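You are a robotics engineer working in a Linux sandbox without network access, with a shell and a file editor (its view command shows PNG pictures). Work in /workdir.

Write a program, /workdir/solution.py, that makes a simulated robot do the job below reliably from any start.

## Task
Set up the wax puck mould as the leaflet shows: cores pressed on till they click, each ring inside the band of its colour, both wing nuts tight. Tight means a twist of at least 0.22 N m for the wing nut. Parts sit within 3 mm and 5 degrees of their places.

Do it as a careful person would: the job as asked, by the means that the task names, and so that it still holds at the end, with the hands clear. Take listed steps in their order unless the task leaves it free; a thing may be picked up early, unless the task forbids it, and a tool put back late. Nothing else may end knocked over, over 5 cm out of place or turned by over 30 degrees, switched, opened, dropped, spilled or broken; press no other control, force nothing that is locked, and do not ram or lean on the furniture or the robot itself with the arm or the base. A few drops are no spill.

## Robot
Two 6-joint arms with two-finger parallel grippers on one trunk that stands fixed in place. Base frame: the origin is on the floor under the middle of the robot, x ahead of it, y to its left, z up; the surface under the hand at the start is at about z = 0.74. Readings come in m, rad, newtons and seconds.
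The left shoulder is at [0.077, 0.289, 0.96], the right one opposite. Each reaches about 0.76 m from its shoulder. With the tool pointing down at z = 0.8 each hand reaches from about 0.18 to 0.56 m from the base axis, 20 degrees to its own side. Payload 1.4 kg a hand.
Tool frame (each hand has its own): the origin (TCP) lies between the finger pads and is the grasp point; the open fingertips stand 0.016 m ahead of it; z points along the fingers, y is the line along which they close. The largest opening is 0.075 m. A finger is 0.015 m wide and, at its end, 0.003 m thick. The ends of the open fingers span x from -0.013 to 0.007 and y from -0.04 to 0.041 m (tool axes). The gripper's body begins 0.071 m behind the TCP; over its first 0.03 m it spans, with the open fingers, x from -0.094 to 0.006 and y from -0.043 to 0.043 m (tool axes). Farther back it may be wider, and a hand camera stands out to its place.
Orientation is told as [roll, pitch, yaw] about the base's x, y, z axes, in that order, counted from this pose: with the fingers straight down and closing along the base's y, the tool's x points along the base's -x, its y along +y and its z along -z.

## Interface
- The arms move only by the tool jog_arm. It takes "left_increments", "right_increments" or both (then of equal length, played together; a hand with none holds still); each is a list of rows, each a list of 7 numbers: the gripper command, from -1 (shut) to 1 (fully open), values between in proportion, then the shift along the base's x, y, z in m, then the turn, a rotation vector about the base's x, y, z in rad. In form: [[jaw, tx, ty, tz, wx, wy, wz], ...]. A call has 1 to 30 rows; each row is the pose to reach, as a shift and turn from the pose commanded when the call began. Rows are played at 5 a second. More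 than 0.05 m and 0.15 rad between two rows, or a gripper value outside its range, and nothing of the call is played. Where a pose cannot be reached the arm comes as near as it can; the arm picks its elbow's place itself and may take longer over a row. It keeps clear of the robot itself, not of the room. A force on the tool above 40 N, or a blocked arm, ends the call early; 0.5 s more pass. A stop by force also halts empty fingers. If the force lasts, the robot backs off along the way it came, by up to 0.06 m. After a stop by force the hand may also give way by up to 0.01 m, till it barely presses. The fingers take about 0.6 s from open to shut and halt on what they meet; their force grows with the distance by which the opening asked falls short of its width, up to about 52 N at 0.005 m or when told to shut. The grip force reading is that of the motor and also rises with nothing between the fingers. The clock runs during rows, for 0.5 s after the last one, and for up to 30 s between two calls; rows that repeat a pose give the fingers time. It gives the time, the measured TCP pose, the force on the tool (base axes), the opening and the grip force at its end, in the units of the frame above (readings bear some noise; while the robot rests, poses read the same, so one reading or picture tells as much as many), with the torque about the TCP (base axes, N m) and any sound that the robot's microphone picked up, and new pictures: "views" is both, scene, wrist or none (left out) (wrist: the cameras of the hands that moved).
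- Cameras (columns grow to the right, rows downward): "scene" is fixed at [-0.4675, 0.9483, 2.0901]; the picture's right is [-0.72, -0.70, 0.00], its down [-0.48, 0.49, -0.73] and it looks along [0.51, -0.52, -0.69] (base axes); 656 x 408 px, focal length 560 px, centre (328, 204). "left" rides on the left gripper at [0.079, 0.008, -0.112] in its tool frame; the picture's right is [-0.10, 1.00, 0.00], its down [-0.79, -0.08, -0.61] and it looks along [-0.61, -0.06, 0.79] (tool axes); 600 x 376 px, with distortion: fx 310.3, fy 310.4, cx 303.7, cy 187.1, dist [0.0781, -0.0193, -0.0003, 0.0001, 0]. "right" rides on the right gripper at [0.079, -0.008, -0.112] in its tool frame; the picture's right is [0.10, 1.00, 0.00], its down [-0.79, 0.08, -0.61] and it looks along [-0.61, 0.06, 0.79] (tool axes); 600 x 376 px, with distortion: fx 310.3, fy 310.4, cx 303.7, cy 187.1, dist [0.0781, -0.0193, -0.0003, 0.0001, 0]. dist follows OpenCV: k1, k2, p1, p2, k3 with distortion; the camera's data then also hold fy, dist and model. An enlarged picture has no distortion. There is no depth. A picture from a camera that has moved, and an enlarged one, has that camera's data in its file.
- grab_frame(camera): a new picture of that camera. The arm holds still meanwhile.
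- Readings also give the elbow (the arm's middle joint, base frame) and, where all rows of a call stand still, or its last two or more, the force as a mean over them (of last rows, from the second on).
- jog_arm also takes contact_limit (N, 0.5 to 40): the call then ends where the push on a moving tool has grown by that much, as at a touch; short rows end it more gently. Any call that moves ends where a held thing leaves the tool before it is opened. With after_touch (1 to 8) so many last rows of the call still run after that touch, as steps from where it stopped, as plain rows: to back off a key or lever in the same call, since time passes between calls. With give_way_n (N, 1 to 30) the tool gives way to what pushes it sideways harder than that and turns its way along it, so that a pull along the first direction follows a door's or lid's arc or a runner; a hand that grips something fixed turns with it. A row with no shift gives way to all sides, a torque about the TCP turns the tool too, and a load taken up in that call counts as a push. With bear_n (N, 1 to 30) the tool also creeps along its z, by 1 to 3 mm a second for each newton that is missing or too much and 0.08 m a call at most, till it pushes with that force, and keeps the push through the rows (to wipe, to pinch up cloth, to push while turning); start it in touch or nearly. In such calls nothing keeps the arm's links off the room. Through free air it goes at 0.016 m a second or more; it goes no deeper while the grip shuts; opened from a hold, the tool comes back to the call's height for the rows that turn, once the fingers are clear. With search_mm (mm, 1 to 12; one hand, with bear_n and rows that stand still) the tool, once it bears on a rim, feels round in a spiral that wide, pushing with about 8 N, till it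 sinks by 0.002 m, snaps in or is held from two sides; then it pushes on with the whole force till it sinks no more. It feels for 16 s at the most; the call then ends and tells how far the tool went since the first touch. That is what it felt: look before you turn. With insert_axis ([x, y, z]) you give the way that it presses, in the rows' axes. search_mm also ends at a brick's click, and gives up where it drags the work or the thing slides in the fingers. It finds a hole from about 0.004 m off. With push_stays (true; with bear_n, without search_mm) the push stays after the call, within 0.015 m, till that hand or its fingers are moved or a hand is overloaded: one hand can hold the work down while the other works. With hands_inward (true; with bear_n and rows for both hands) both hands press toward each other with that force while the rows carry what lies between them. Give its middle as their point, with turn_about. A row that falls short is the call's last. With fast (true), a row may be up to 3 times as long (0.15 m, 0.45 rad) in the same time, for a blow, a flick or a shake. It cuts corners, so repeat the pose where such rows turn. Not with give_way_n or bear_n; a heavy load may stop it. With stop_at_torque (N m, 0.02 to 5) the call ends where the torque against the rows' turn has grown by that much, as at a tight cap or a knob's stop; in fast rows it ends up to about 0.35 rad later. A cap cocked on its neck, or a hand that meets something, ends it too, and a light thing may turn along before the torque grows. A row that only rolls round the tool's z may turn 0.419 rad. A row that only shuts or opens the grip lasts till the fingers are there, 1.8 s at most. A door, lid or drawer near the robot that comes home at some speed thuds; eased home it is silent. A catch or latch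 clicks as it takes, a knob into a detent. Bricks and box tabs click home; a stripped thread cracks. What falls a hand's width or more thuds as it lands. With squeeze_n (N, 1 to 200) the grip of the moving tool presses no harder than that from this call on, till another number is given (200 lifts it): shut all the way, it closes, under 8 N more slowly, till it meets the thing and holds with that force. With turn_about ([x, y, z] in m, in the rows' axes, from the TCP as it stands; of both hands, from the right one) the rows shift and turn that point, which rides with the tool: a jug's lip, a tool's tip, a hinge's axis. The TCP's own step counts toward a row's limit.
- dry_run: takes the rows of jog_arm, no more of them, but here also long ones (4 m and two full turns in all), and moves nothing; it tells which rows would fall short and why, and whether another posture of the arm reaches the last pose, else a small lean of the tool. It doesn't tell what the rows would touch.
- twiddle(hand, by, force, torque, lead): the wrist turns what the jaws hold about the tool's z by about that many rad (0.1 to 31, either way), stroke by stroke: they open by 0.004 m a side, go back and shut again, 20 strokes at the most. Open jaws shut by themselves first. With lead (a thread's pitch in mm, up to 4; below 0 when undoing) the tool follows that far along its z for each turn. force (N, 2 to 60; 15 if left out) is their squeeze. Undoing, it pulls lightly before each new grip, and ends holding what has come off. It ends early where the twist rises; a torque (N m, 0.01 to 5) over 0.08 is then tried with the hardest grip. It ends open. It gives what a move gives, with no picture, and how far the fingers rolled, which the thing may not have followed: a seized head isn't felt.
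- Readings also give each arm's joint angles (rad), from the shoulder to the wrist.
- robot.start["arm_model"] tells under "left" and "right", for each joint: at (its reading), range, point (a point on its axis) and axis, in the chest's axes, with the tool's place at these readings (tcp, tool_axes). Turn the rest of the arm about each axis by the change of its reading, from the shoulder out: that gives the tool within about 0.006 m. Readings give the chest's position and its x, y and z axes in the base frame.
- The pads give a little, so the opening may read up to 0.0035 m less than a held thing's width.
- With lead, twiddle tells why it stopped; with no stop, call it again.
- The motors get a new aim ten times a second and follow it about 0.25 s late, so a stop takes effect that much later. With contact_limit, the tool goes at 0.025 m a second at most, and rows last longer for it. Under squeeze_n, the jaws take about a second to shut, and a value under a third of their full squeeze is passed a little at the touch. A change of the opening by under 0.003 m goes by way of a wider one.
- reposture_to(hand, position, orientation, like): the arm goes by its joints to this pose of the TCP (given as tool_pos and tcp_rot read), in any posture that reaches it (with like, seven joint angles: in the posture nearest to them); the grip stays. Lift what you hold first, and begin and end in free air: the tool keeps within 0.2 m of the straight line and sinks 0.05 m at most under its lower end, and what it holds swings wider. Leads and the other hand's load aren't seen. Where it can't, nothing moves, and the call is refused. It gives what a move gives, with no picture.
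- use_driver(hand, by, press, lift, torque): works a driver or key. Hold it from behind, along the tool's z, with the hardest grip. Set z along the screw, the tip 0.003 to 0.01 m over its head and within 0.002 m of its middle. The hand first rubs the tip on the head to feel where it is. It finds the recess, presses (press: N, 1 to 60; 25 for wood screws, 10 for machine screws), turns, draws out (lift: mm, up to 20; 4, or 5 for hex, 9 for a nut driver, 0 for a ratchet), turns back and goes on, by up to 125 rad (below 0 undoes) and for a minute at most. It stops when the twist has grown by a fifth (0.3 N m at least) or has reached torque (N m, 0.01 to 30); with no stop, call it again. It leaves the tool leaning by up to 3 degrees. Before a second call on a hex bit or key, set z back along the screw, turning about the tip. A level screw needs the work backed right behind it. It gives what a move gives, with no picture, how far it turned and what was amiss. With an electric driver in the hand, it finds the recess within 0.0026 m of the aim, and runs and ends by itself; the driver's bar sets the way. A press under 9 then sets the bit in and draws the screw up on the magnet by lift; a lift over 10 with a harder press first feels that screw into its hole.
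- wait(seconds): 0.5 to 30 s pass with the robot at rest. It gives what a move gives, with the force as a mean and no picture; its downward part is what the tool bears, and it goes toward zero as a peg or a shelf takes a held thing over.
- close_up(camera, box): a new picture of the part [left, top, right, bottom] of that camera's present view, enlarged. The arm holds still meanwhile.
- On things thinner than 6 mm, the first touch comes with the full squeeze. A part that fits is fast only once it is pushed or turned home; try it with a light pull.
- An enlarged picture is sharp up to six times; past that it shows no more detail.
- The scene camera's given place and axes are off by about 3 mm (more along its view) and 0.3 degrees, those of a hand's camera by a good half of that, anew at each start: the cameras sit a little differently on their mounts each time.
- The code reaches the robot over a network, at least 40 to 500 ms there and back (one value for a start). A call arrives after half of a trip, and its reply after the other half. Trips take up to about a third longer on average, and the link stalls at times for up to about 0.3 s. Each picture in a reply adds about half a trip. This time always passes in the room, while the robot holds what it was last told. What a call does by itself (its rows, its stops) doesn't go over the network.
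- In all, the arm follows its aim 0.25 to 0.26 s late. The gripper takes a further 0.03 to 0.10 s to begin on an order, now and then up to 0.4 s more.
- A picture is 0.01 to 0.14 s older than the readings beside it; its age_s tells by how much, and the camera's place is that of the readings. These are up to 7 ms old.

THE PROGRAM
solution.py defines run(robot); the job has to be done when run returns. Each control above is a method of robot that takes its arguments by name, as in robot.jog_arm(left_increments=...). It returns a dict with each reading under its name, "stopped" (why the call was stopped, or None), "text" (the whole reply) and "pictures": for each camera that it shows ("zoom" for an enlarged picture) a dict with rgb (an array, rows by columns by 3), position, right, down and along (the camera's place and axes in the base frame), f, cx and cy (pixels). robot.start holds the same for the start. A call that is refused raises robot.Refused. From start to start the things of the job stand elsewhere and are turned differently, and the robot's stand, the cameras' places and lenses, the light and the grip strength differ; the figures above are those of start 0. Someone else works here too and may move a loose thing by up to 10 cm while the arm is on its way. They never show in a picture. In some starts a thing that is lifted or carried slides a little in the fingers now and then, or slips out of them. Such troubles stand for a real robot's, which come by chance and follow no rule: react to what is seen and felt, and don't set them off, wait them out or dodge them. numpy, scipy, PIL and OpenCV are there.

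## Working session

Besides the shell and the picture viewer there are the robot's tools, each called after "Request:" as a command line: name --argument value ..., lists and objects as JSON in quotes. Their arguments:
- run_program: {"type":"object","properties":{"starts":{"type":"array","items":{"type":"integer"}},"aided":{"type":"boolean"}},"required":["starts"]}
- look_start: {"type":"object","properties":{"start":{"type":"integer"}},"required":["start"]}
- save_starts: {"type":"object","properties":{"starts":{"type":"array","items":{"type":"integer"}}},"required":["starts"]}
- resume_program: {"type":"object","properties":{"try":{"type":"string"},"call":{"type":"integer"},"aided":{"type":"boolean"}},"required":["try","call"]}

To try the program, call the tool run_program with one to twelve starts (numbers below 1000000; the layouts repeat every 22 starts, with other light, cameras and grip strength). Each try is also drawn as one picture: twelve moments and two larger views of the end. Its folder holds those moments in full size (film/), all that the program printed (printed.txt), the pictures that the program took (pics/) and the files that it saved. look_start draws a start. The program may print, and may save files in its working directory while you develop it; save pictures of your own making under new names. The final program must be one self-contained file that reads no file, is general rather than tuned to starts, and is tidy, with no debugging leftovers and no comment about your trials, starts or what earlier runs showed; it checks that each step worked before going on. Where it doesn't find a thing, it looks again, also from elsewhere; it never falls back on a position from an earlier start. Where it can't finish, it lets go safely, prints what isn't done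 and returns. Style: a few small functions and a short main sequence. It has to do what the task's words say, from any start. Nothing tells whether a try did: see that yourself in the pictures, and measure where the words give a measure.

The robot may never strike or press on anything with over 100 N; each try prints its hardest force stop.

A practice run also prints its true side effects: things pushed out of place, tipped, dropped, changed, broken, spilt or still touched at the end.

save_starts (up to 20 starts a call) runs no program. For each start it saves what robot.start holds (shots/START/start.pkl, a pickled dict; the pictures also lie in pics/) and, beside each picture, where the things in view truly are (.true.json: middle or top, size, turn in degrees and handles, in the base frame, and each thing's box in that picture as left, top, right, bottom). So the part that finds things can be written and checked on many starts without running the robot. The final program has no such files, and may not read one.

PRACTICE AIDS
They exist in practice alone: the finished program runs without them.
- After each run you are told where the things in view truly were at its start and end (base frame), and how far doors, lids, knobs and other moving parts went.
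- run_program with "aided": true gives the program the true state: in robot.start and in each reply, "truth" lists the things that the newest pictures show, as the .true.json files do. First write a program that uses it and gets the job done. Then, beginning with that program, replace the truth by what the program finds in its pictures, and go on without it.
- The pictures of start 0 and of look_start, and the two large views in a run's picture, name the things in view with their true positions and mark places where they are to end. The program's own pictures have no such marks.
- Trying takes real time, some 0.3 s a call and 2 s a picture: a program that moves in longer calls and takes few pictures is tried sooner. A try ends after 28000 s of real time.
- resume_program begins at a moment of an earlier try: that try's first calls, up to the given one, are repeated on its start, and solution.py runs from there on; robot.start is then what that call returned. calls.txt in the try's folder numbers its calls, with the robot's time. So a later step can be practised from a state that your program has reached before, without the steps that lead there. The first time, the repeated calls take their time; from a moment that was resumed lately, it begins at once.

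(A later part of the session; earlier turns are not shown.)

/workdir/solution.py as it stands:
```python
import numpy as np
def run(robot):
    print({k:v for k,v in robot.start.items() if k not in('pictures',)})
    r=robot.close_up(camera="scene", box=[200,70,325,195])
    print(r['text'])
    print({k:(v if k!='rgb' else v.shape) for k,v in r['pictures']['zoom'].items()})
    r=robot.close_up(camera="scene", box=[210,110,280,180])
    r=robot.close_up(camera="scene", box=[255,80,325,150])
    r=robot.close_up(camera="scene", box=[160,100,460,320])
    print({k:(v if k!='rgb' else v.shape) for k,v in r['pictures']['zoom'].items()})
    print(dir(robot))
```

View /tmp/a.png

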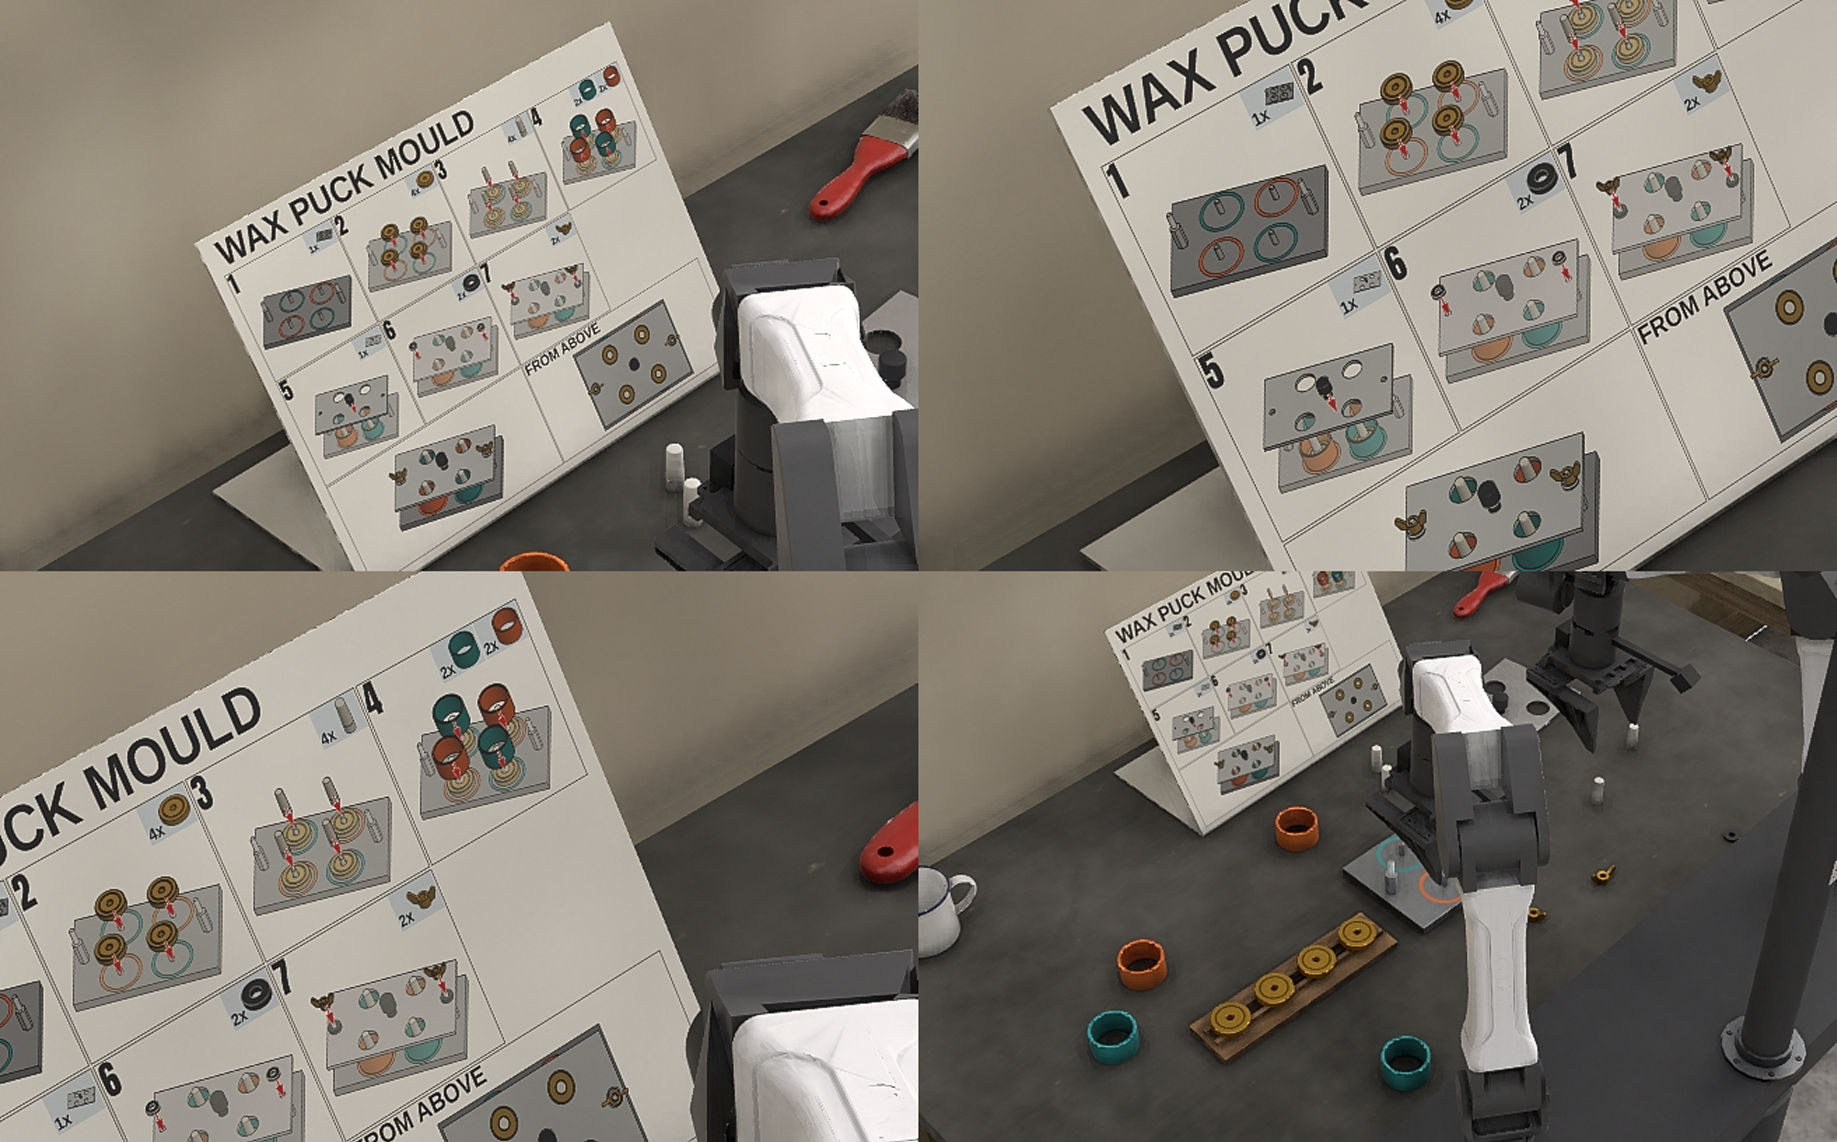

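```bash
cd /workdir; python3 -c "
import cv2,numpy as np
a=[cv2.imread(f'shots/{i}/pics/000_scene.png') for i in range(22)]
print([x.shape for x in a])
cv2.imwrite('/tmp/a.png',np.vstack([np.hstack(a[i:i+3]) for i in range(0,12,3)]))
"
python3 - <<'EOF'
import json,collections
for s in range(22):
    T={}
    for c in('scene','left','right'):
        for t in json.load(open(f'/workdir/shots/{s}/pics/000_{c}.true.json'))['things']:
            T[(t['name'],tuple(t['centre']))]=t
    d=collections.defaultdict(list)
    for (n,c),t in T.items(): d[n].append(t)
    print(s, '; '.join(f"{n.split()[-1]}x{len(v)} {set(tuple(round(q*1000) for q in t['size']) for t in v)}" for n,v in sorted(d.items())), d['mould base'][0]['centre'],d['mould base'][0]['yaw'],d['mould base'][0]['foot_top_z'][0])
EOF
```

```text
[(408, 656, 3), (408, 656, 3), (408, 656, 3), (408, 656, 3), (408, 656, 3), (408, 656, 3), (408, 656, 3), (408, 656, 3), (408, 656, 3), (408, 656, 3), (408, 656, 3), (408, 656, 3), (408, 656, 3), (408, 656, 3), (408, 656, 3), (408, 656, 3), (408, 656, 3), (408, 656, 3), (408, 656, 3), (408, 656, 3), (408, 656, 3), (408, 656, 3)]
0 platex1 {(224, 140, 33)}; basex1 {(230, 152, 67)}; corex4 {(15, 15, 40)}; ringx4 {(56, 56, 31)}; discx4 {(47, 47, 9)}; washerx1 {(22, 22, 5)}; nutx1 {(38, 16, 20)} [0.476, -0.057, 0.773] -91.0 0.74
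1 platex1 {(224, 140, 33)}; basex1 {(230, 152, 67)}; corex4 {(15, 15, 40)}; ringx4 {(56, 56, 31)}; discx4 {(47, 47, 9)}; washerx2 {(22, 22, 5)} [0.571, 0.115, 0.773] -159.0 0.74
2 platex1 {(224, 140, 33)}; basex1 {(230, 152, 67)}; corex4 {(15, 15, 40)}; ringx4 {(56, 56, 31)}; discx4 {(47, 47, 9)}; washerx2 {(22, 22, 5)} [0.5, 0.112, 0.773] -98.0 0.74
3 platex1 {(224, 140, 33)}; basex1 {(230, 152, 67)}; corex4 {(15, 15, 40)}; ringx4 {(56, 56, 31)}; discx4 {(47, 47, 9)}; washerx2 {(22, 22, 5)} [0.455, -0.094, 0.773] -178.0 0.74
4 platex1 {(224, 140, 33)}; basex1 {(230, 152, 67)}; corex3 {(15, 15, 40)}; ringx4 {(56, 56, 31)}; discx4 {(47, 47, 9)}; washerx2 {(22, 22, 5)}; nutx1 {(38, 16, 20)} [0.486, -0.201, 0.773] -83.0 0.74
5 platex1 {(224, 140, 33)}; basex1 {(230, 152, 67)}; corex4 {(15, 15, 40)}; ringx4 {(56, 56, 31)}; discx4 {(47, 47, 9)}; washerx2 {(22, 22, 5)} [0.545, 0.0, 0.773] -90.0 0.74
6 platex1 {(224, 140, 33)}; basex1 {(230, 152, 67)}; corex4 {(15, 15, 40)}; ringx4 {(56, 56, 31)}; discx4 {(47, 47, 9)}; washerx2 {(22, 22, 5)} [0.559, -0.103, 0.773] 83.0 0.74
7 platex1 {(224, 140, 33)}; basex1 {(230, 152, 67)}; corex4 {(15, 15, 40)}; ringx4 {(56, 56, 31)}; discx4 {(47, 47, 9)}; washerx2 {(22, 22, 5)} [0.38, -0.09, 0.773] -175.0 0.74
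8 platex1 {(224, 140, 33)}; basex1 {(230, 152, 67)}; corex4 {(15, 15, 40)}; ringx4 {(56, 56, 31)}; discx4 {(47, 47, 9)}; washerx2 {(22, 22, 5)} [0.52, 0.048, 0.773] -92.0 0.74
9 platex1 {(224, 140, 33)}; basex1 {(230, 152, 67)}; corex4 {(15, 15, 40)}; ringx4 {(56, 56, 31)}; discx4 {(47, 47, 9)}; washerx2 {(22, 22, 5)} [0.434, -0.182, 0.773] 7.0 0.74
10 platex1 {(224, 140, 33)}; basex1 {(230, 152, 67)}; corex4 {(15, 15, 40)}; ringx4 {(56, 56, 31)}; discx4 {(47, 47, 9)}; washerx2 {(22, 22, 5)} [0.434, -0.129, 0.773] 172.0 0.74
11 platex1 {(224, 140, 33)}; basex1 {(230, 152, 67)}; corex4 {(15, 15, 40)}; ringx4 {(56, 56, 31)}; discx4 {(47, 47, 9)}; washerx2 {(22, 22, 5)} [0.653, -0.055, 0.773] 97.0 0.74
12 platex1 {(224, 140, 33)}; basex1 {(230, 152, 67)}; corex4 {(15, 15, 40)}; ringx4 {(56, 56, 31)}; discx4 {(47, 47, 9)}; washerx2 {(22, 22, 5)} [0.531, -0.118, 0.773] -88.0 0.74
13 platex1 {(224, 140, 33)}; basex1 {(230, 152, 67)}; corex4 {(15, 15, 40)}; ringx4 {(56, 56, 31)}; discx4 {(47, 47, 9)}; washerx2 {(22, 22, 5)} [0.494, -0.034, 0.773] -87.0 0.74
14 platex1 {(224, 140, 33)}; basex1 {(230, 152, 67)}; corex4 {(15, 15, 40)}; ringx4 {(56, 56, 31)}; discx4 {(47, 47, 9)}; washerx2 {(22, 22, 5)} [0.506, 0.05, 0.773] -99.0 0.74
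15 platex1 {(224, 140, 33)}; basex1 {(230, 152, 67)}; corex4 {(15, 15, 40)}; ringx4 {(56, 56, 31)}; discx4 {(47, 47, 9)}; washerx2 {(22, 22, 5)} [0.539, 0.002, 0.773] 105.0 0.74
16 platex1 {(224, 140, 33)}; basex1 {(230, 152, 67)}; corex4 {(15, 15, 40)}; ringx4 {(56, 56, 31)}; discx4 {(47, 47, 9)}; washerx2 {(22, 22, 5)} [0.484, -0.027, 0.773] -90.0 0.74
17 platex1 {(224, 140, 33)}; basex1 {(230, 152, 67)}; corex4 {(15, 15, 40)}; ringx4 {(56, 56, 31)}; discx4 {(47, 47, 9)}; washerx1 {(22, 22, 5)}; nutx1 {(38, 16, 20)} [0.437, 0.199, 0.773] 11.0 0.74
18 platex1 {(224, 140, 33)}; basex1 {(230, 152, 67)}; corex4 {(15, 15, 40)}; ringx4 {(56, 56, 31)}; discx4 {(47, 47, 9)}; washerx2 {(22, 22, 5)} [0.495, 0.1, 0.773] -90.0 0.74
19 platex1 {(224, 140, 33)}; basex1 {(230, 152, 67)}; corex4 {(15, 15, 40)}; ringx4 {(56, 56, 31)}; discx4 {(47, 47, 9)}; washerx2 {(22, 22, 5)} [0.549, -0.176, 0.773] -89.0 0.74
20 platex1 {(224, 140, 33)}; basex1 {(230, 152, 67)}; corex4 {(15, 15, 40)}; ringx4 {(56, 56, 31)}; discx4 {(47, 47, 9)}; washerx2 {(22, 22, 5)} [0.429, -0.114, 0.773] 7.0 0.74
21 platex1 {(224, 140, 33)}; basex1 {(230, 152, 67)}; corex4 {(15, 15, 40)}; ringx4 {(56, 56, 31)}; discx4 {(47, 47, 9)}; washerx2 {(22, 22, 5)} [0.458, -0.043, 0.773] -90.0 0.74
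```

View /tmp/a.png

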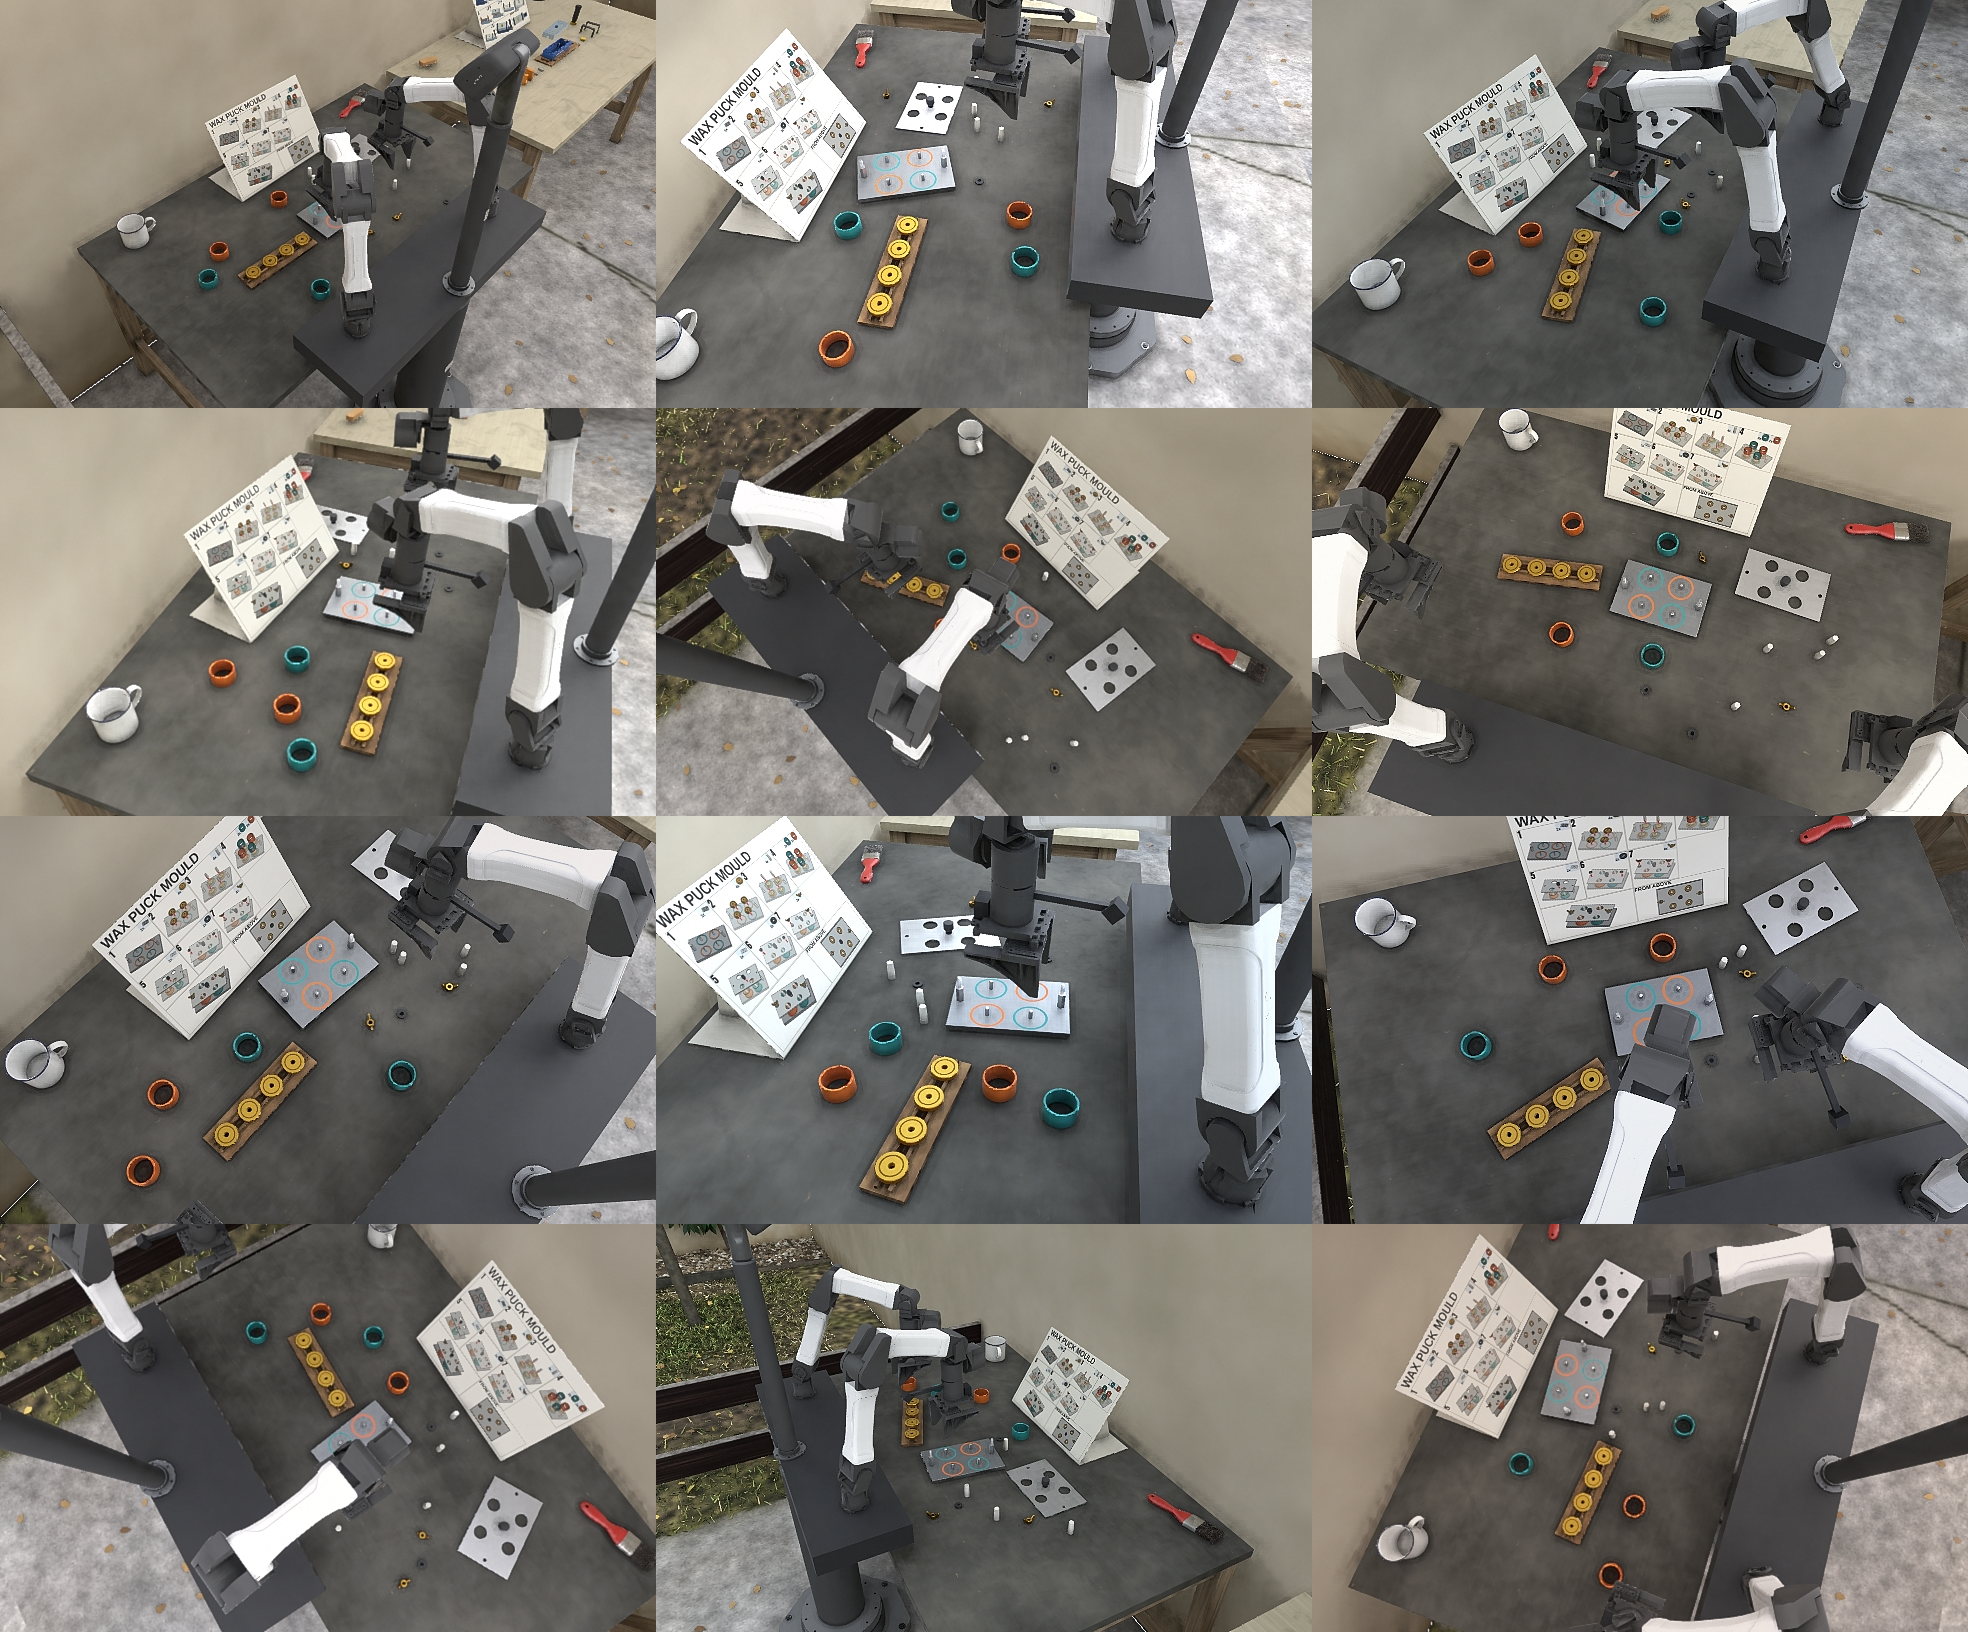

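```bash
cd /workdir; python3 -c "
import cv2,numpy as np
a=[cv2.imread(f'shots/{i}/pics/000_scene.png') for i in range(12,22)]
a+= [a[0]*0]*2
cv2.imwrite('/tmp/a.png',np.vstack([np.hstack(a[i:i+3]) for i in range(0,12,3)]))
"
python3 - <<'EOF'
import json,collections,pickle,numpy as np
for s in range(22):
    T={}
    st=pickle.load(open(f'/workdir/shots/{s}/start.pkl','rb'))
    for c in('scene','left','right'):
        for t in json.load(open(f'/workdir/shots/{s}/pics/000_{c}.true.json'))['things']:
            T[(t['name'],tuple(t['centre']))]=t
    d=collections.defaultdict(list)
    for (n,c),t in T.items(): d[n].append(t)
    print(s, '; '.join(f"{n.split()[-1]} "+' '.join('%d,%d'%(t['centre'][0]*100,t['centre'][1]*100) for t in v) for n,v in sorted(d.items())), 'plateyaw',d['clamp plate'][0]['yaw'])
    p=st['pictures']
    print('    L',np.round(st['left_tool_pos'],2),np.round(st['left_tcp_rot'],1),'R',np.round(st['right_tool_pos'],2),np.round(st['right_tcp_rot'],1),'chest',st['chest position'],'cam',p['scene']['position'].round(2),p['scene']['f'],p['left']['f'],p['left']['cx'],p['right']['f'],p['left']['dist'][0])
EOF
```

```text
0 plate 63,-33; base 47,-5; core 40,-28 44,-41 63,-10 67,-12; ring 60,34 26,22 54,43 65,4; disc 45,32 45,26 45,19 45,12; washer 50,-22; nut 32,-6 plateyaw 97.0
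    L [0.32 0.1  0.96] [ 0.  0. -0.] R [ 0.34 -0.21  0.96] [0. 0. 0.] chest [0.0, -0.0001, 0.96] cam [-0.47  0.95  2.09] 560.5 310.3 303.7 310.3 0.0781
1 plate 57,-16; base 57,11; core 44,-14 42,-8 35,-5 46,-27; ring 56,58 24,33 64,30 27,21; disc 51,48 51,42 51,35 51,28; washer 37,-22 38,10 plateyaw -91.0
    L [0.3  0.15 1.02] [0. 0. 0.] R [ 0.32 -0.1   0.96] [0. 0. 0.] chest [0.0002, 0.0001, 0.9601] cam [0.24 0.9  1.56] 473.0 310.3 303.7 310.3 0.0781
2 plate 56,-22; base 50,11; core 28,-2 64,3 65,-4 38,-14; ring 64,35 27,43 34,16 69,47; disc 46,49 48,43 49,37 51,30; washer 33,3 32,-8 plateyaw -100.0
    L [0.35 0.3  0.96] [0. 0. 0.] R [0.27 0.   0.98] [0. 0. 0.] chest [-0.0001, -0.0001, 0.9601] cam [-0.01  1.1   1.76] 560.5 310.3 303.7 310.3 0.0781
3 plate 68,-40; base 45,-9; core 57,-28 44,-47 49,-49 46,-29; ring 53,28 56,15 46,38 70,25; disc 36,29 36,22 37,16 37,9; washer 29,-22 34,-36 plateyaw 176.0
    L [0.31 0.13 0.96] [ 0.  0. -0.] R [ 0.33 -0.22  1.  ] [ 0.  0. -0.] chest [0.0001, -0.0, 0.96] cam [0.2  0.94 1.71] 560.5 310.3 303.7 310.3 0.0781
4 plate 59,-51; base 48,-20; core 66,-18 27,-47 36,-57; ring 64,-5 61,18 51,4 32,-9; disc 29,18 32,13 35,7 38,1; washer 28,-58 49,-37; nut 35,-19 plateyaw -8.0
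    L [0.27 0.05 0.96] [ 0. -0. -0.] R [ 0.33 -0.22  0.96] [0. 0. 0.] chest [0.0001, 0.0001, 0.9601] cam [ 0.2  -0.39  1.83] 378.0 310.3 303.7 310.3 0.0781
5 plate 68,-29; base 54,0; core 51,-41 33,-24 56,-43 49,-28; ring 67,29 69,2 38,-2 37,20; disc 50,39 52,33 53,26 54,20; washer 30,-3 24,-16 plateyaw -92.0
    L [0.27 0.45 1.02] [0. 0. 0.] R [ 0.25 -0.48  0.96] [-0.  0. -0.] chest [0.0001, 0.0, 0.9599] cam [ 0.13 -0.07  1.82] 448.5 310.3 303.7 310.3 0.0781
6 plate 57,-44; base 55,-10; core 43,-25 47,-26 32,-31 34,-35; ring 53,44 27,-3 55,12 61,31; disc 46,28 46,22 46,15 46,9; washer 35,-15 41,-48 plateyaw -1.0
    L [0.28 0.44 0.96] [0. 0. 0.] R [ 0.36 -0.23  0.96] [0. 0. 0.] chest [-0.0001, 0.0001, 0.9601] cam [0.2  0.28 1.88] 550.7 310.3 303.7 310.3 0.0781
7 plate 56,-32; base 38,-9; core 53,-1 55,-6 63,-14 38,-29; ring 62,17 58,5 26,15 36,11; disc 48,30 47,24 46,17 45,11; washer 57,-12 32,-26 plateyaw -161.0
    L [0.32 0.08 0.96] [ 0.  0. -0.] R [ 0.35 -0.27  0.96] [ 0. -0.  0.] chest [-0.0, 0.0, 0.96] cam [0.28 0.67 1.4 ] 514.7 310.3 303.7 310.3 0.0781
8 plate 68,-31; base 52,4; core 45,-13 37,-12 59,-10 60,-15; ring 66,25 54,45 35,12 66,1; disc 34,41 36,35 38,29 41,23; washer 39,-2 46,-37 plateyaw -75.0
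    L [0.31 0.13 1.  ] [ 0.  0. -0.] R [ 0.31 -0.11  0.96] [-0. -0.  0.] chest [0.0001, 0.0002, 0.96] cam [0.26 0.17 1.83] 518.0 310.3 303.7 310.3 0.0781
9 plate 62,-55; base 43,-18; core 69,-24 26,-33 49,-40 61,-30; ring 54,21 36,25 63,6 62,-8; disc 46,16 45,9 45,3 44,-3; washer 63,-23 39,-52 plateyaw 27.0
    L [0.3  0.4  0.96] [ 0.  0. -0.] R [ 0.29 -0.27  1.01] [0. 0. 0.] chest [0.0001, 0.0001, 0.96] cam [ 0.23 -0.33  1.89] 426.7 310.3 303.7 310.3 0.0781
10 plate 60,-34; base 43,-12; core 58,-13 38,-27 56,-53 41,-40; ring 44,37 52,27 66,-8 65,17; disc 40,23 38,17 36,11 33,5; washer 59,-7 34,-30 plateyaw -90.0
    L [0.32 0.09 0.96] [-0.  0. -0.] R [ 0.33 -0.22  0.96] [ 0.  0. -0.] chest [0.0, 0.0002, 0.9602] cam [-0.13 -1.39  1.83] 560.5 310.3 303.7 310.3 0.0781
11 plate 67,-33; base 65,-5; core 32,-31 50,6 44,-4 40,-6; ring 38,22 32,-2 70,21 38,40; disc 52,32 51,25 51,19 50,12; washer 40,-24 52,-1 plateyaw -103.0
    L [0.27 0.44 0.96] [0. 0. 0.] R [ 0.35 -0.18  0.96] [0. 0. 0.] chest [0.0, -0.0001, 0.96] cam [0.35 0.27 1.84] 408.9 310.3 303.7 310.3 0.0781
12 plate 64,-43; base 53,-11; core 47,-42 46,-26 30,-27 40,-1; ring 46,40 31,22 56,9 32,-8; disc 44,29 45,23 45,16 45,9; washer 64,-16 40,-39 plateyaw -178.0
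    L [0.3  0.4  0.96] [ 0. -0.  0.] R [ 0.31 -0.24  0.96] [ 0.  0. -0.] chest [0.0001, -0.0001, 0.9601] cam [ 0.18 -0.16  1.87] 441.5 310.3 303.7 310.3 0.0781
13 plate 56,-30; base 49,-3; core 41,-45 40,-30 51,-50 42,-37; ring 52,34 65,36 62,25 39,48; disc 43,35 43,29 42,22 42,16; washer 61,-5 29,-25 plateyaw 90.0
    L [0.35 0.18 0.96] [ 0. -0. -0.] R [ 0.32 -0.1   0.96] [-0. -0.  0.] chest [-0.0, -0.0001, 0.96] cam [-0.01 -0.99  1.73] 560.5 310.3 303.7 310.3 0.0781
14 plate 58,-26; base 50,5; core 56,-10 39,-13 47,-11 38,-1; ring 65,47 54,59 52,26 67,6; disc 40,45 39,38 38,32 37,25; washer 34,5 44,-18 plateyaw -86.0
    L [0.35 0.18 0.96] [ 0. -0.  0.] R [ 0.28 -0.43  0.98] [-0. -0. -0.] chest [-0.0001, 0.0, 0.96] cam [0.25 0.25 1.91] 390.2 310.3 303.7 310.3 0.0781
15 plate 59,-26; base 53,0; core 25,11 33,0 31,-12 39,-6; ring 26,19 65,32 61,43 32,8; disc 44,39 44,32 44,26 44,19; washer 45,-42 36,-12 plateyaw -90.0
    L [0.3  0.16 0.99] [ 0. -0. -0.] R [ 0.27 -0.06  0.96] [0. 0. 0.] chest [0.0001, 0.0001, 0.9599] cam [ 0.27 -0.8   1.51] 432.2 310.3 303.7 310.3 0.0781
16 plate 57,-33; base 48,-2; core 62,-9 70,-12 40,-28 37,-24; ring 66,-1 54,15 24,-1 65,26; disc 44,33 44,27 44,20 44,14; washer 35,-8 38,-16 plateyaw -97.0
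    L [0.31 0.11 0.99] [-0.  0. -0.] R [ 0.35 -0.18  0.96] [0. 0. 0.] chest [-0.0001, -0.0001, 0.96] cam [ 0.35 -0.82  1.37] 417.2 310.3 303.7 310.3 0.0781
17 plate 58,-6; base 43,19; core 40,-8 69,-8 39,3 40,-19; ring 56,65 67,40 57,47 54,38; disc 36,58 38,52 40,45 41,39; washer 63,24; nut 32,-22 plateyaw -91.0
    L [0.35 0.34 0.96] [ 0.  0. -0.] R [ 0.27 -0.04  0.96] [ 0. -0.  0.] chest [0.0, 0.0001, 0.96] cam [0.19 1.03 1.38] 495.0 310.3 303.7 310.3 0.0781
18 plate 60,-15; base 49,10; core 34,-30 48,-7 37,-9 36,-26; ring 57,31 35,34 61,40 65,19; disc 44,50 45,44 45,37 45,31; washer 43,-14 36,15 plateyaw -86.0
    L [0.33 0.22 0.96] [ 0. -0.  0.] R [ 0.25 -0.1   1.02] [ 0. -0.  0.] chest [-0.0, -0.0, 0.96] cam [0.27 0.23 1.89] 546.3 310.3 303.7 310.3 0.0781
19 plate 63,-55; base 54,-17; core 67,-4 31,-44 30,-26 37,-16; ring 71,15 62,34 72,-20 32,-9; disc 50,23 50,16 50,10 50,3; washer 37,-1 47,-44 plateyaw 141.0
    L [0.28 0.43 0.96] [0. 0. 0.] R [ 0.29 -0.17  1.01] [ 0.  0. -0.] chest [-0.0, 0.0001, 0.96] cam [ 0.32 -0.15  1.94] 435.9 310.3 303.7 310.3 0.0781
20 plate 63,-34; base 42,-11; core 46,-31 49,-43 34,-37 52,-39; ring 23,0 64,25 54,29 57,9; disc 44,27 44,20 44,14 44,7; washer 54,1 46,-40 plateyaw -86.0
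    L [0.31 0.12 0.96] [ 0. -0.  0.] R [ 0.29 -0.17  1.  ] [ 0. -0. -0.] chest [-0.0001, 0.0, 0.96] cam [ 0.31 -0.19  1.8 ] 420.7 310.3 303.7 310.3 0.0781
21 plate 63,-29; base 45,-4; core 40,-47 58,1 58,-11 48,-48; ring 62,9 64,24 54,26 53,16; disc 33,36 36,30 38,23 41,17; washer 27,-25 66,-9 plateyaw -86.0
    L [0.28 0.44 0.96] [0. 0. 0.] R [ 0.3  -0.15  0.99] [0. 0. 0.] chest [0.0001, 0.0, 0.96] cam [ 0.04 -0.81  1.41] 471.6 310.3 303.7 310.3 0.0781
```

View /tmp/a.png

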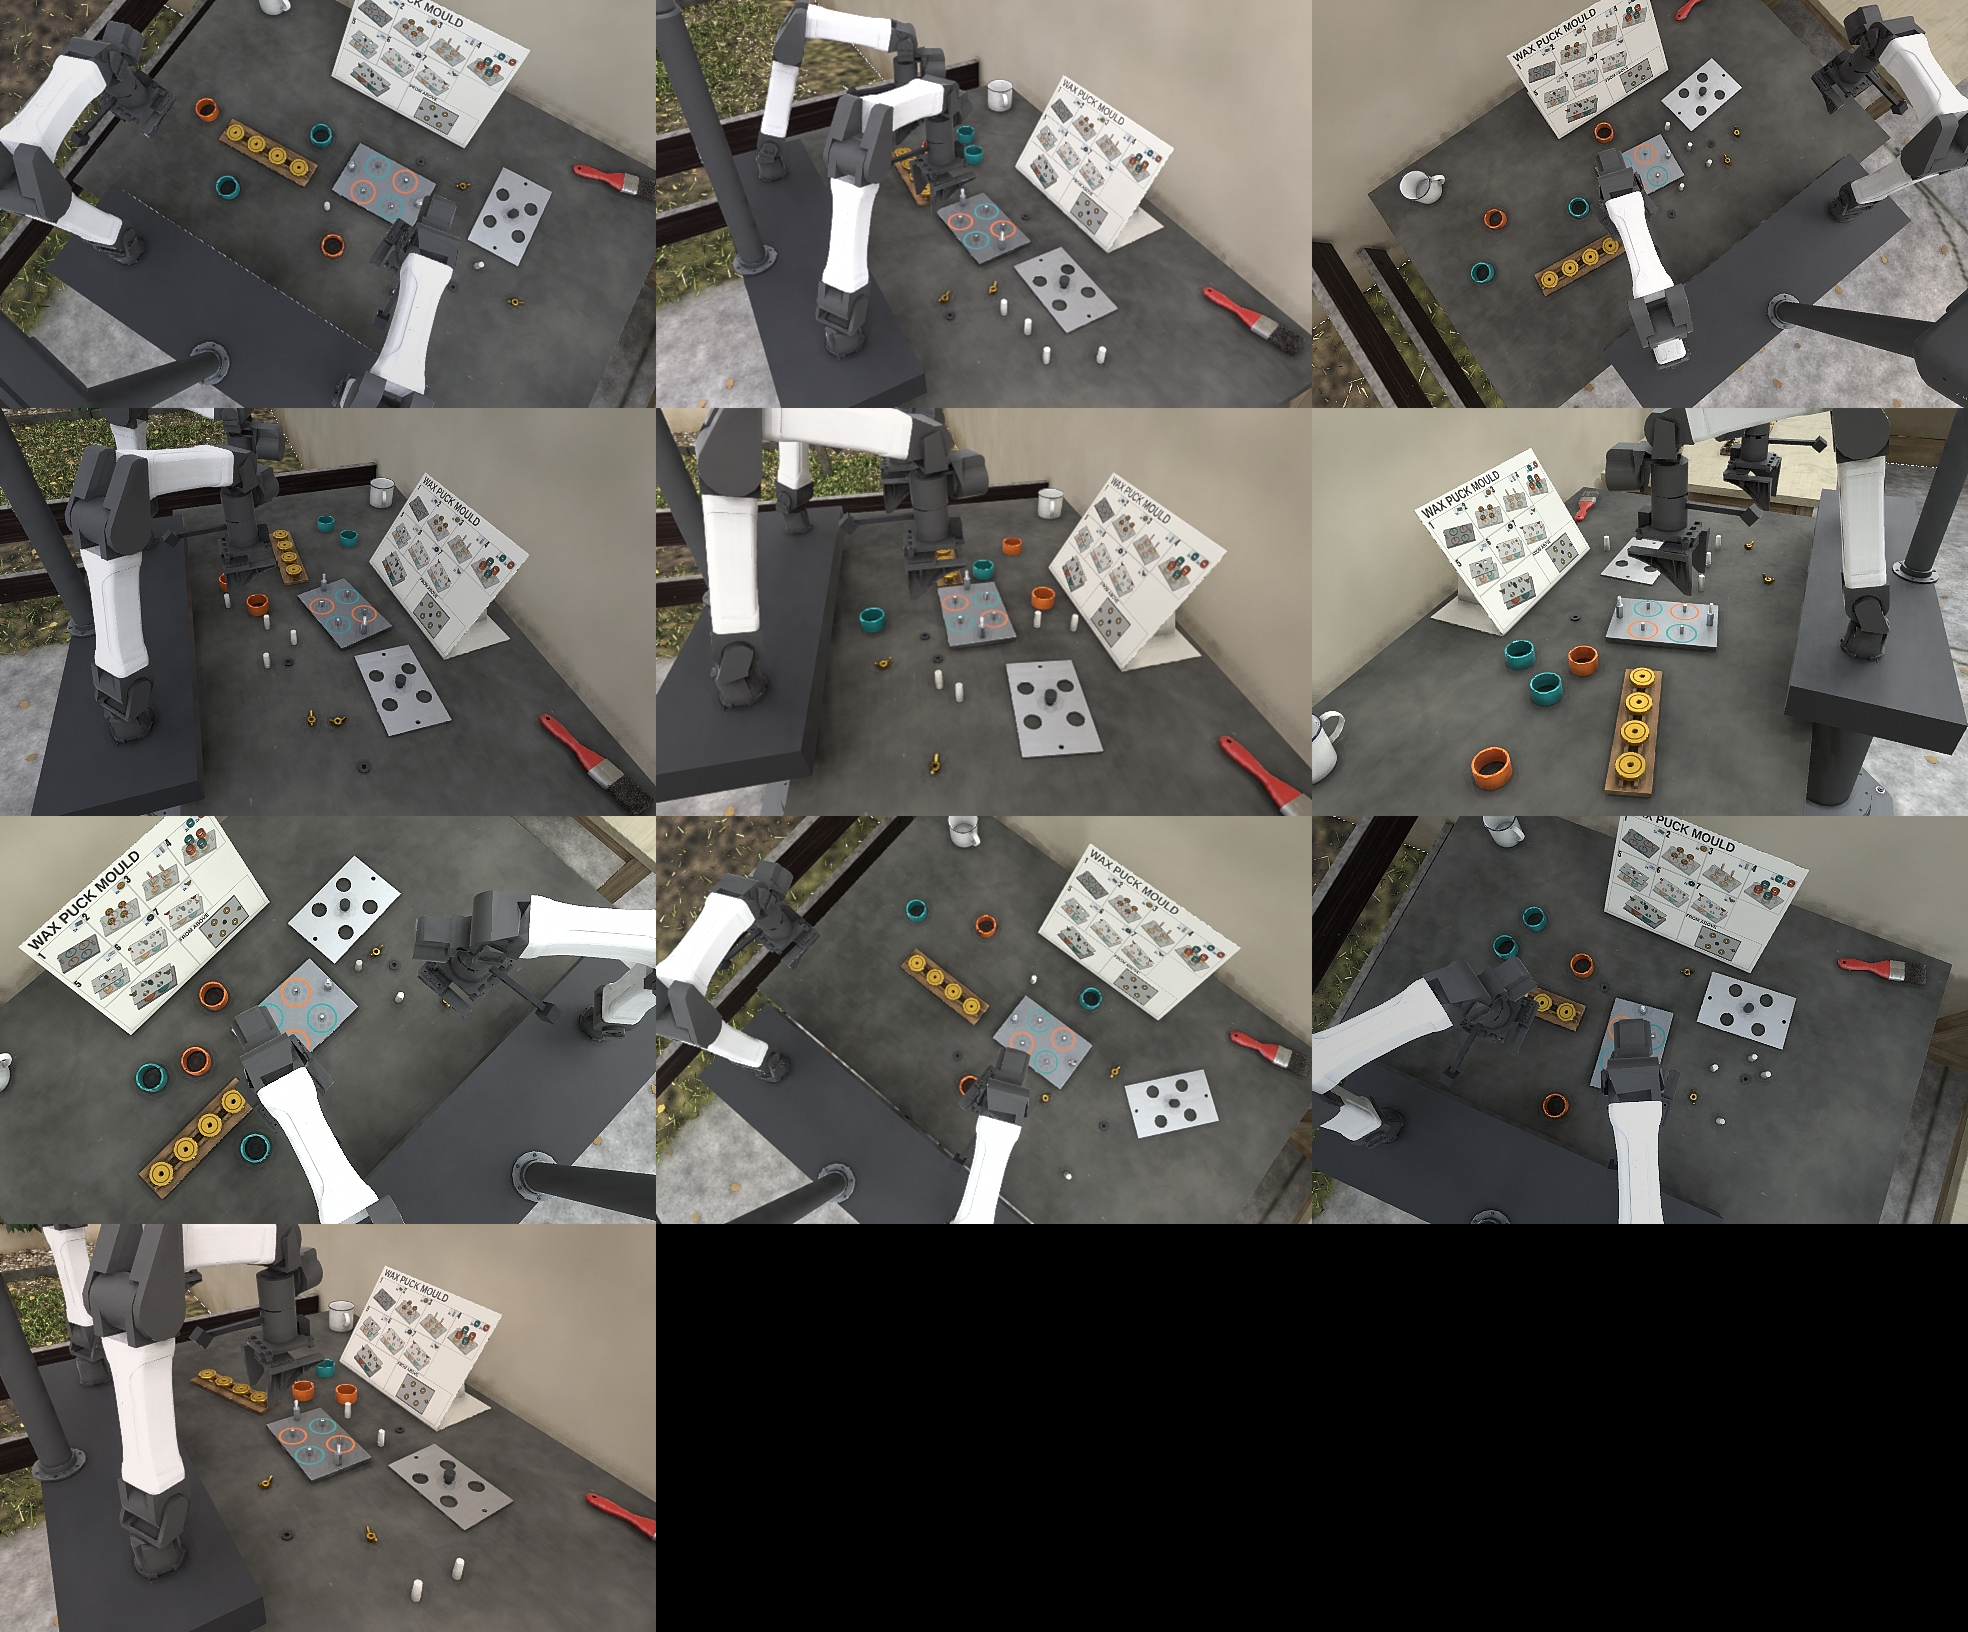

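```bash
mkdir -p /workdir/dev; cd /workdir/dev; cat > lib0.py <<'EOF'
import numpy as np, pickle, time
from scipy.spatial.transform import Rotation as Rot
R0=np.diag([-1.,1,-1])
def ori(yaw,lean=0.,roll=0.):
    return Rot.from_euler('xyz',[roll,-lean,yaw]).as_matrix()@R0
LOG=[]
class Bot:
    def __init__(s,robot):
        s.r=robot; s.last=robot.start; s.jaw={'left':1.,'right':1.}; s.npic=0
        s.log('start',{},robot.start)
    def log(s,name,kw,rep):
        d={k:v for k,v in rep.items() if k!='pictures'}
        if rep.get('pictures'):
            d['pics']={c:{k:v for k,v in p.items() if k!='rgb'} for c,p in rep['pictures'].items()}
            d['npic']=s.npic; s.npic+=1
        LOG.append((name,kw,d))
    def save(s): pickle.dump(LOG,open('log.pkl','wb'))
    def call(s,name,**kw):
        rep=getattr(s.r,name)(**kw)
        if 'left_tool_pos' in rep or 'right_tool_pos' in rep: s.last={**s.last,**rep}
        s.log(name,kw,rep)
        return rep
    def pose(s,h):
        return np.array(s.last[h+'_tool_pos']),Rot.from_euler('xyz',s.last[h+'_tcp_rot']).as_matrix()@R0
    def rel(s,h,dp,dw=(0,0,0),jaw=None,step=0.03,hold=0,**kw):
        if jaw is not None: s.jaw[h]=jaw
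        dp=np.array(dp,float); dw=np.array(dw,float)
        n=int(max(1,np.ceil(np.linalg.norm(dp)/step),np.ceil(np.linalg.norm(dw)/0.12)))
        rows=[[s.jaw[h],*map(float,dp*k/n),*map(float,dw*k/n)] for k in range(1,n+1)]
        rows+=[rows[-1]]*hold
        return s.call('jog_arm',**{h+'_increments':rows},**kw)
    def go(s,h,p,R,**kw):
        p0,Ra=s.pose(h)
        return s.rel(h,np.array(p)-p0,Rot.from_matrix(R@Ra.T).as_rotvec(),**kw)
EOF
cat > e1.py <<'EOF'
def run(robot):
    b=Bot(robot)
    T=robot.start['truth']
    def find(n): return [np.array(t['centre']) for t in T if t['name']==n]
    def look(h,p,lean,box,back=0.07):
        sh=np.array([.06,.3 if h=='left' else -.3])
        yaw=np.arctan2(*(p[:2]-sh)[::-1])
        R=ori(yaw,lean)
        tp=p-R@np.array([-0.02,0,back])
        b.go(h,[tp[0],tp[1],0.9],R)
        r=b.go(h,tp,R,hold=2,views='wrist')
        print(np.round(b.pose(h)[0]-tp,4))
        b.call('close_up',camera=h,box=box)
        return r
    t0=time.time()
    r=look('right',find('mould base')[0],0.3,[150,0,450,188],0.1); print(r['text'])
    look('right',find('mould core')[0],0.1,[240,40,360,140])
    look('right',find('thick washer')[0],0.0,[240,40,360,140])
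    look('right',find('clamp plate')[0],0.6,[150,0,450,188],0.09)
    b.go('right',[0.35,-0.35,0.95],ori(0),views='both')
    look('left',find('stamp disc')[0],0.1,[200,20,400,160])
    look('left',np.array([.37,.20,.755]),0.0,[200,20,400,160])
    print(time.time()-t0)
    import os; print(os.getcwd(), os.cpu_count())
    b.save()
EOF
cat lib0.py e1.py > ../solution.py
```

```text
(no output)
```

Request:
run_program --starts '[5]' --aided true

```text
start 5: the program ran to its end; ended at 31 s after 19 calls; force stops 0; side effects: none; picture: runs/004_start5/film.png
truly, at the start (base frame, m): mould base middle [0.545, 0.0, 0.773], turned -90.0 degrees; stamp disc middle [0.508, 0.398, 0.762], turned -80.0 degrees; mould ring middle [0.675, 0.292, 0.755], turned 28.0 degrees; stamp disc middle [0.52, 0.333, 0.762], turned -80.0 degrees; mould ring middle [0.694, 0.028, 0.755], turned 116.0 degrees; stamp disc middle [0.532, 0.268, 0.762], turned -80.0 degrees; mould ring middle [0.389, -0.025, 0.755], turned 59.0 degrees; stamp disc middle [0.544, 0.203, 0.762], turned -80.0 degrees; mould ring middle [0.372, 0.207, 0.755], turned 135.0 degrees; clamp plate middle [0.682, -0.293, 0.756], turned -92.0 degrees; thick washer middle [0.307, -0.035, 0.742], turned -172.0 degrees; thick washer middle [0.244, -0.169, 0.742], turned 151.0 degrees; mould core middle [0.517, -0.413, 0.76], turned 31.0 degrees; mould core middle [0.334, -0.248, 0.76], turned -14.0 degrees; mould core middle [0.564, -0.436, 0.76], turned 93.0 degrees; mould core middle [0.495, -0.29, 0.76], turned -48.0 degrees
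truly, at the end (base frame, m): mould base middle [0.545, 0.0, 0.773], turned -90.0 degrees; stamp disc middle [0.508, 0.398, 0.762], turned -80.0 degrees; mould ring middle [0.675, 0.292, 0.755], turned 28.0 degrees; stamp disc middle [0.52, 0.333, 0.762], turned -80.0 degrees; mould ring middle [0.694, 0.028, 0.755], turned 116.0 degrees; mould ring middle [0.389, -0.025, 0.755], turned 59.0 degrees; stamp disc middle [0.544, 0.203, 0.762], turned -80.0 degrees; mould ring middle [0.372, 0.207, 0.755], turned 135.0 degrees; clamp plate middle [0.682, -0.293, 0.756], turned -92.0 degrees; thick washer middle [0.307, -0.035, 0.742], turned -172.0 degrees; thick washer middle [0.244, -0.169, 0.742], turned 151.0 degrees; mould core middle [0.517, -0.413, 0.76], turned 31.0 degrees; mould core middle [0.334, -0.248, 0.76], turned -14.0 degrees; mould core middle [0.564, -0.436, 0.76], turned 93.0 degrees; mould core middle [0.495, -0.29, 0.76], turned -48.0 degrees; wing nut middle [0.687, -0.071, 0.75], turned -143.0 degrees
[-0.0011 -0.0007 -0.0045]
clock: 5.5
left_tool_pos: [0.2719, 0.4471, 1.0185]
left_tcp_rot: [0.014, 0.002, 0.003]
left_wrist_force: [-0.4, 0.1, -0.4]
left_mean force: [-0.02, -0.14, 0.08]
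left_torque: [0.01, 0.01, 0.0]
left_finger_gap: 0.075
left_grip_force: 0.0
left_joint angles: [-0.515, 0.093, 0.0, 1.574, 1.468, 1.585, -0.511]
left_elbow: [0.1002, 0.3223, 1.223]
right_tool_pos: [0.5025, -0.0263, 0.8581]
right_tcp_rot: [0.002, -0.29, 0.553]
right_wrist_force: [0.1, 0.3, 0.2]
right_mean force: [1.96, 1.19, -0.04]
right_torque: [-0.01, 0.0, 0.02]
right_finger_gap: 0.0752
right_grip_force: 0.0
right_joint angles: [0.553, 0.995, 0.0, 0.829, 1.028, 1.569, 0.002]
right_elbow: [0.2638, -0.173, 1.1034]
right joints allow a turn about the tool's z of: [2.094, -2.094]
chest position: [0.0001, 0.0, 0.9599]
chest axes: [[1.0, 0.0, 0.0], [0.0, 1.0, 0.0], [0.0, 0.0, 1.0]]
[ 0.0009 -0.0005  0.0024]
[0.0005 0.0023 0.0008]
[ 0.0029 -0.0009  0.001 ]
[0.0036 0.0002 0.0021]
[ 0.0003 -0.0008  0.0033]
17.95234203338623
/workdir/runs/004_start5 2
```

```bash
cd /workdir; cat > dev/mont.py <<'EOF'
import sys,cv2,numpy as np,os
# usage: mont.py cols scale files...
cols=int(sys.argv[1]); sc=float(sys.argv[2]); fs=sys.argv[3:]
ims=[]
for f in fs:
    im=cv2.resize(cv2.imread(f),(int(600*sc),int(376*sc)),interpolation=cv2.INTER_AREA if sc<1 else cv2.INTER_CUBIC)
    cv2.putText(im,os.path.basename(f)[:-4],(3,14),0,0.45,(0,255,255),1); ims.append(im)
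while len(ims)%cols: ims.append(ims[0]*0)
cv2.imwrite('/tmp/a.png',np.vstack([np.hstack(ims[i:i+cols]) for i in range(0,len(ims),cols)]))
EOF
ls runs/004_start5/pics/*.png; python3 dev/mont.py 3 1 $(ls runs/004_start5/pics/*.png | grep -v -e 000_ -e scene | head -13); cat runs/004_start5/pics/002_zoom.json runs/004_start5/pics/001_right.json
```

```text
runs/004_start5/pics/000_left.png
runs/004_start5/pics/000_right.png
runs/004_start5/pics/000_scene.png
runs/004_start5/pics/002_right.png
runs/004_start5/pics/004_zoom.png
runs/004_start5/pics/006_right.png
runs/004_start5/pics/007_zoom.png
runs/004_start5/pics/010_right.png
runs/004_start5/pics/011_zoom.png
runs/004_start5/pics/014_right.png
runs/004_start5/pics/015_zoom.png
runs/004_start5/pics/016_right.png
runs/004_start5/pics/016_scene.png
runs/004_start5/pics/018_left.png
runs/004_start5/pics/019_zoom.png
runs/004_start5/pics/022_left.png
runs/004_start5/pics/023_zoom.pngcat: runs/004_start5/pics/002_zoom.json: No such file or directory
cat: runs/004_start5/pics/001_right.json: No such file or directory
```

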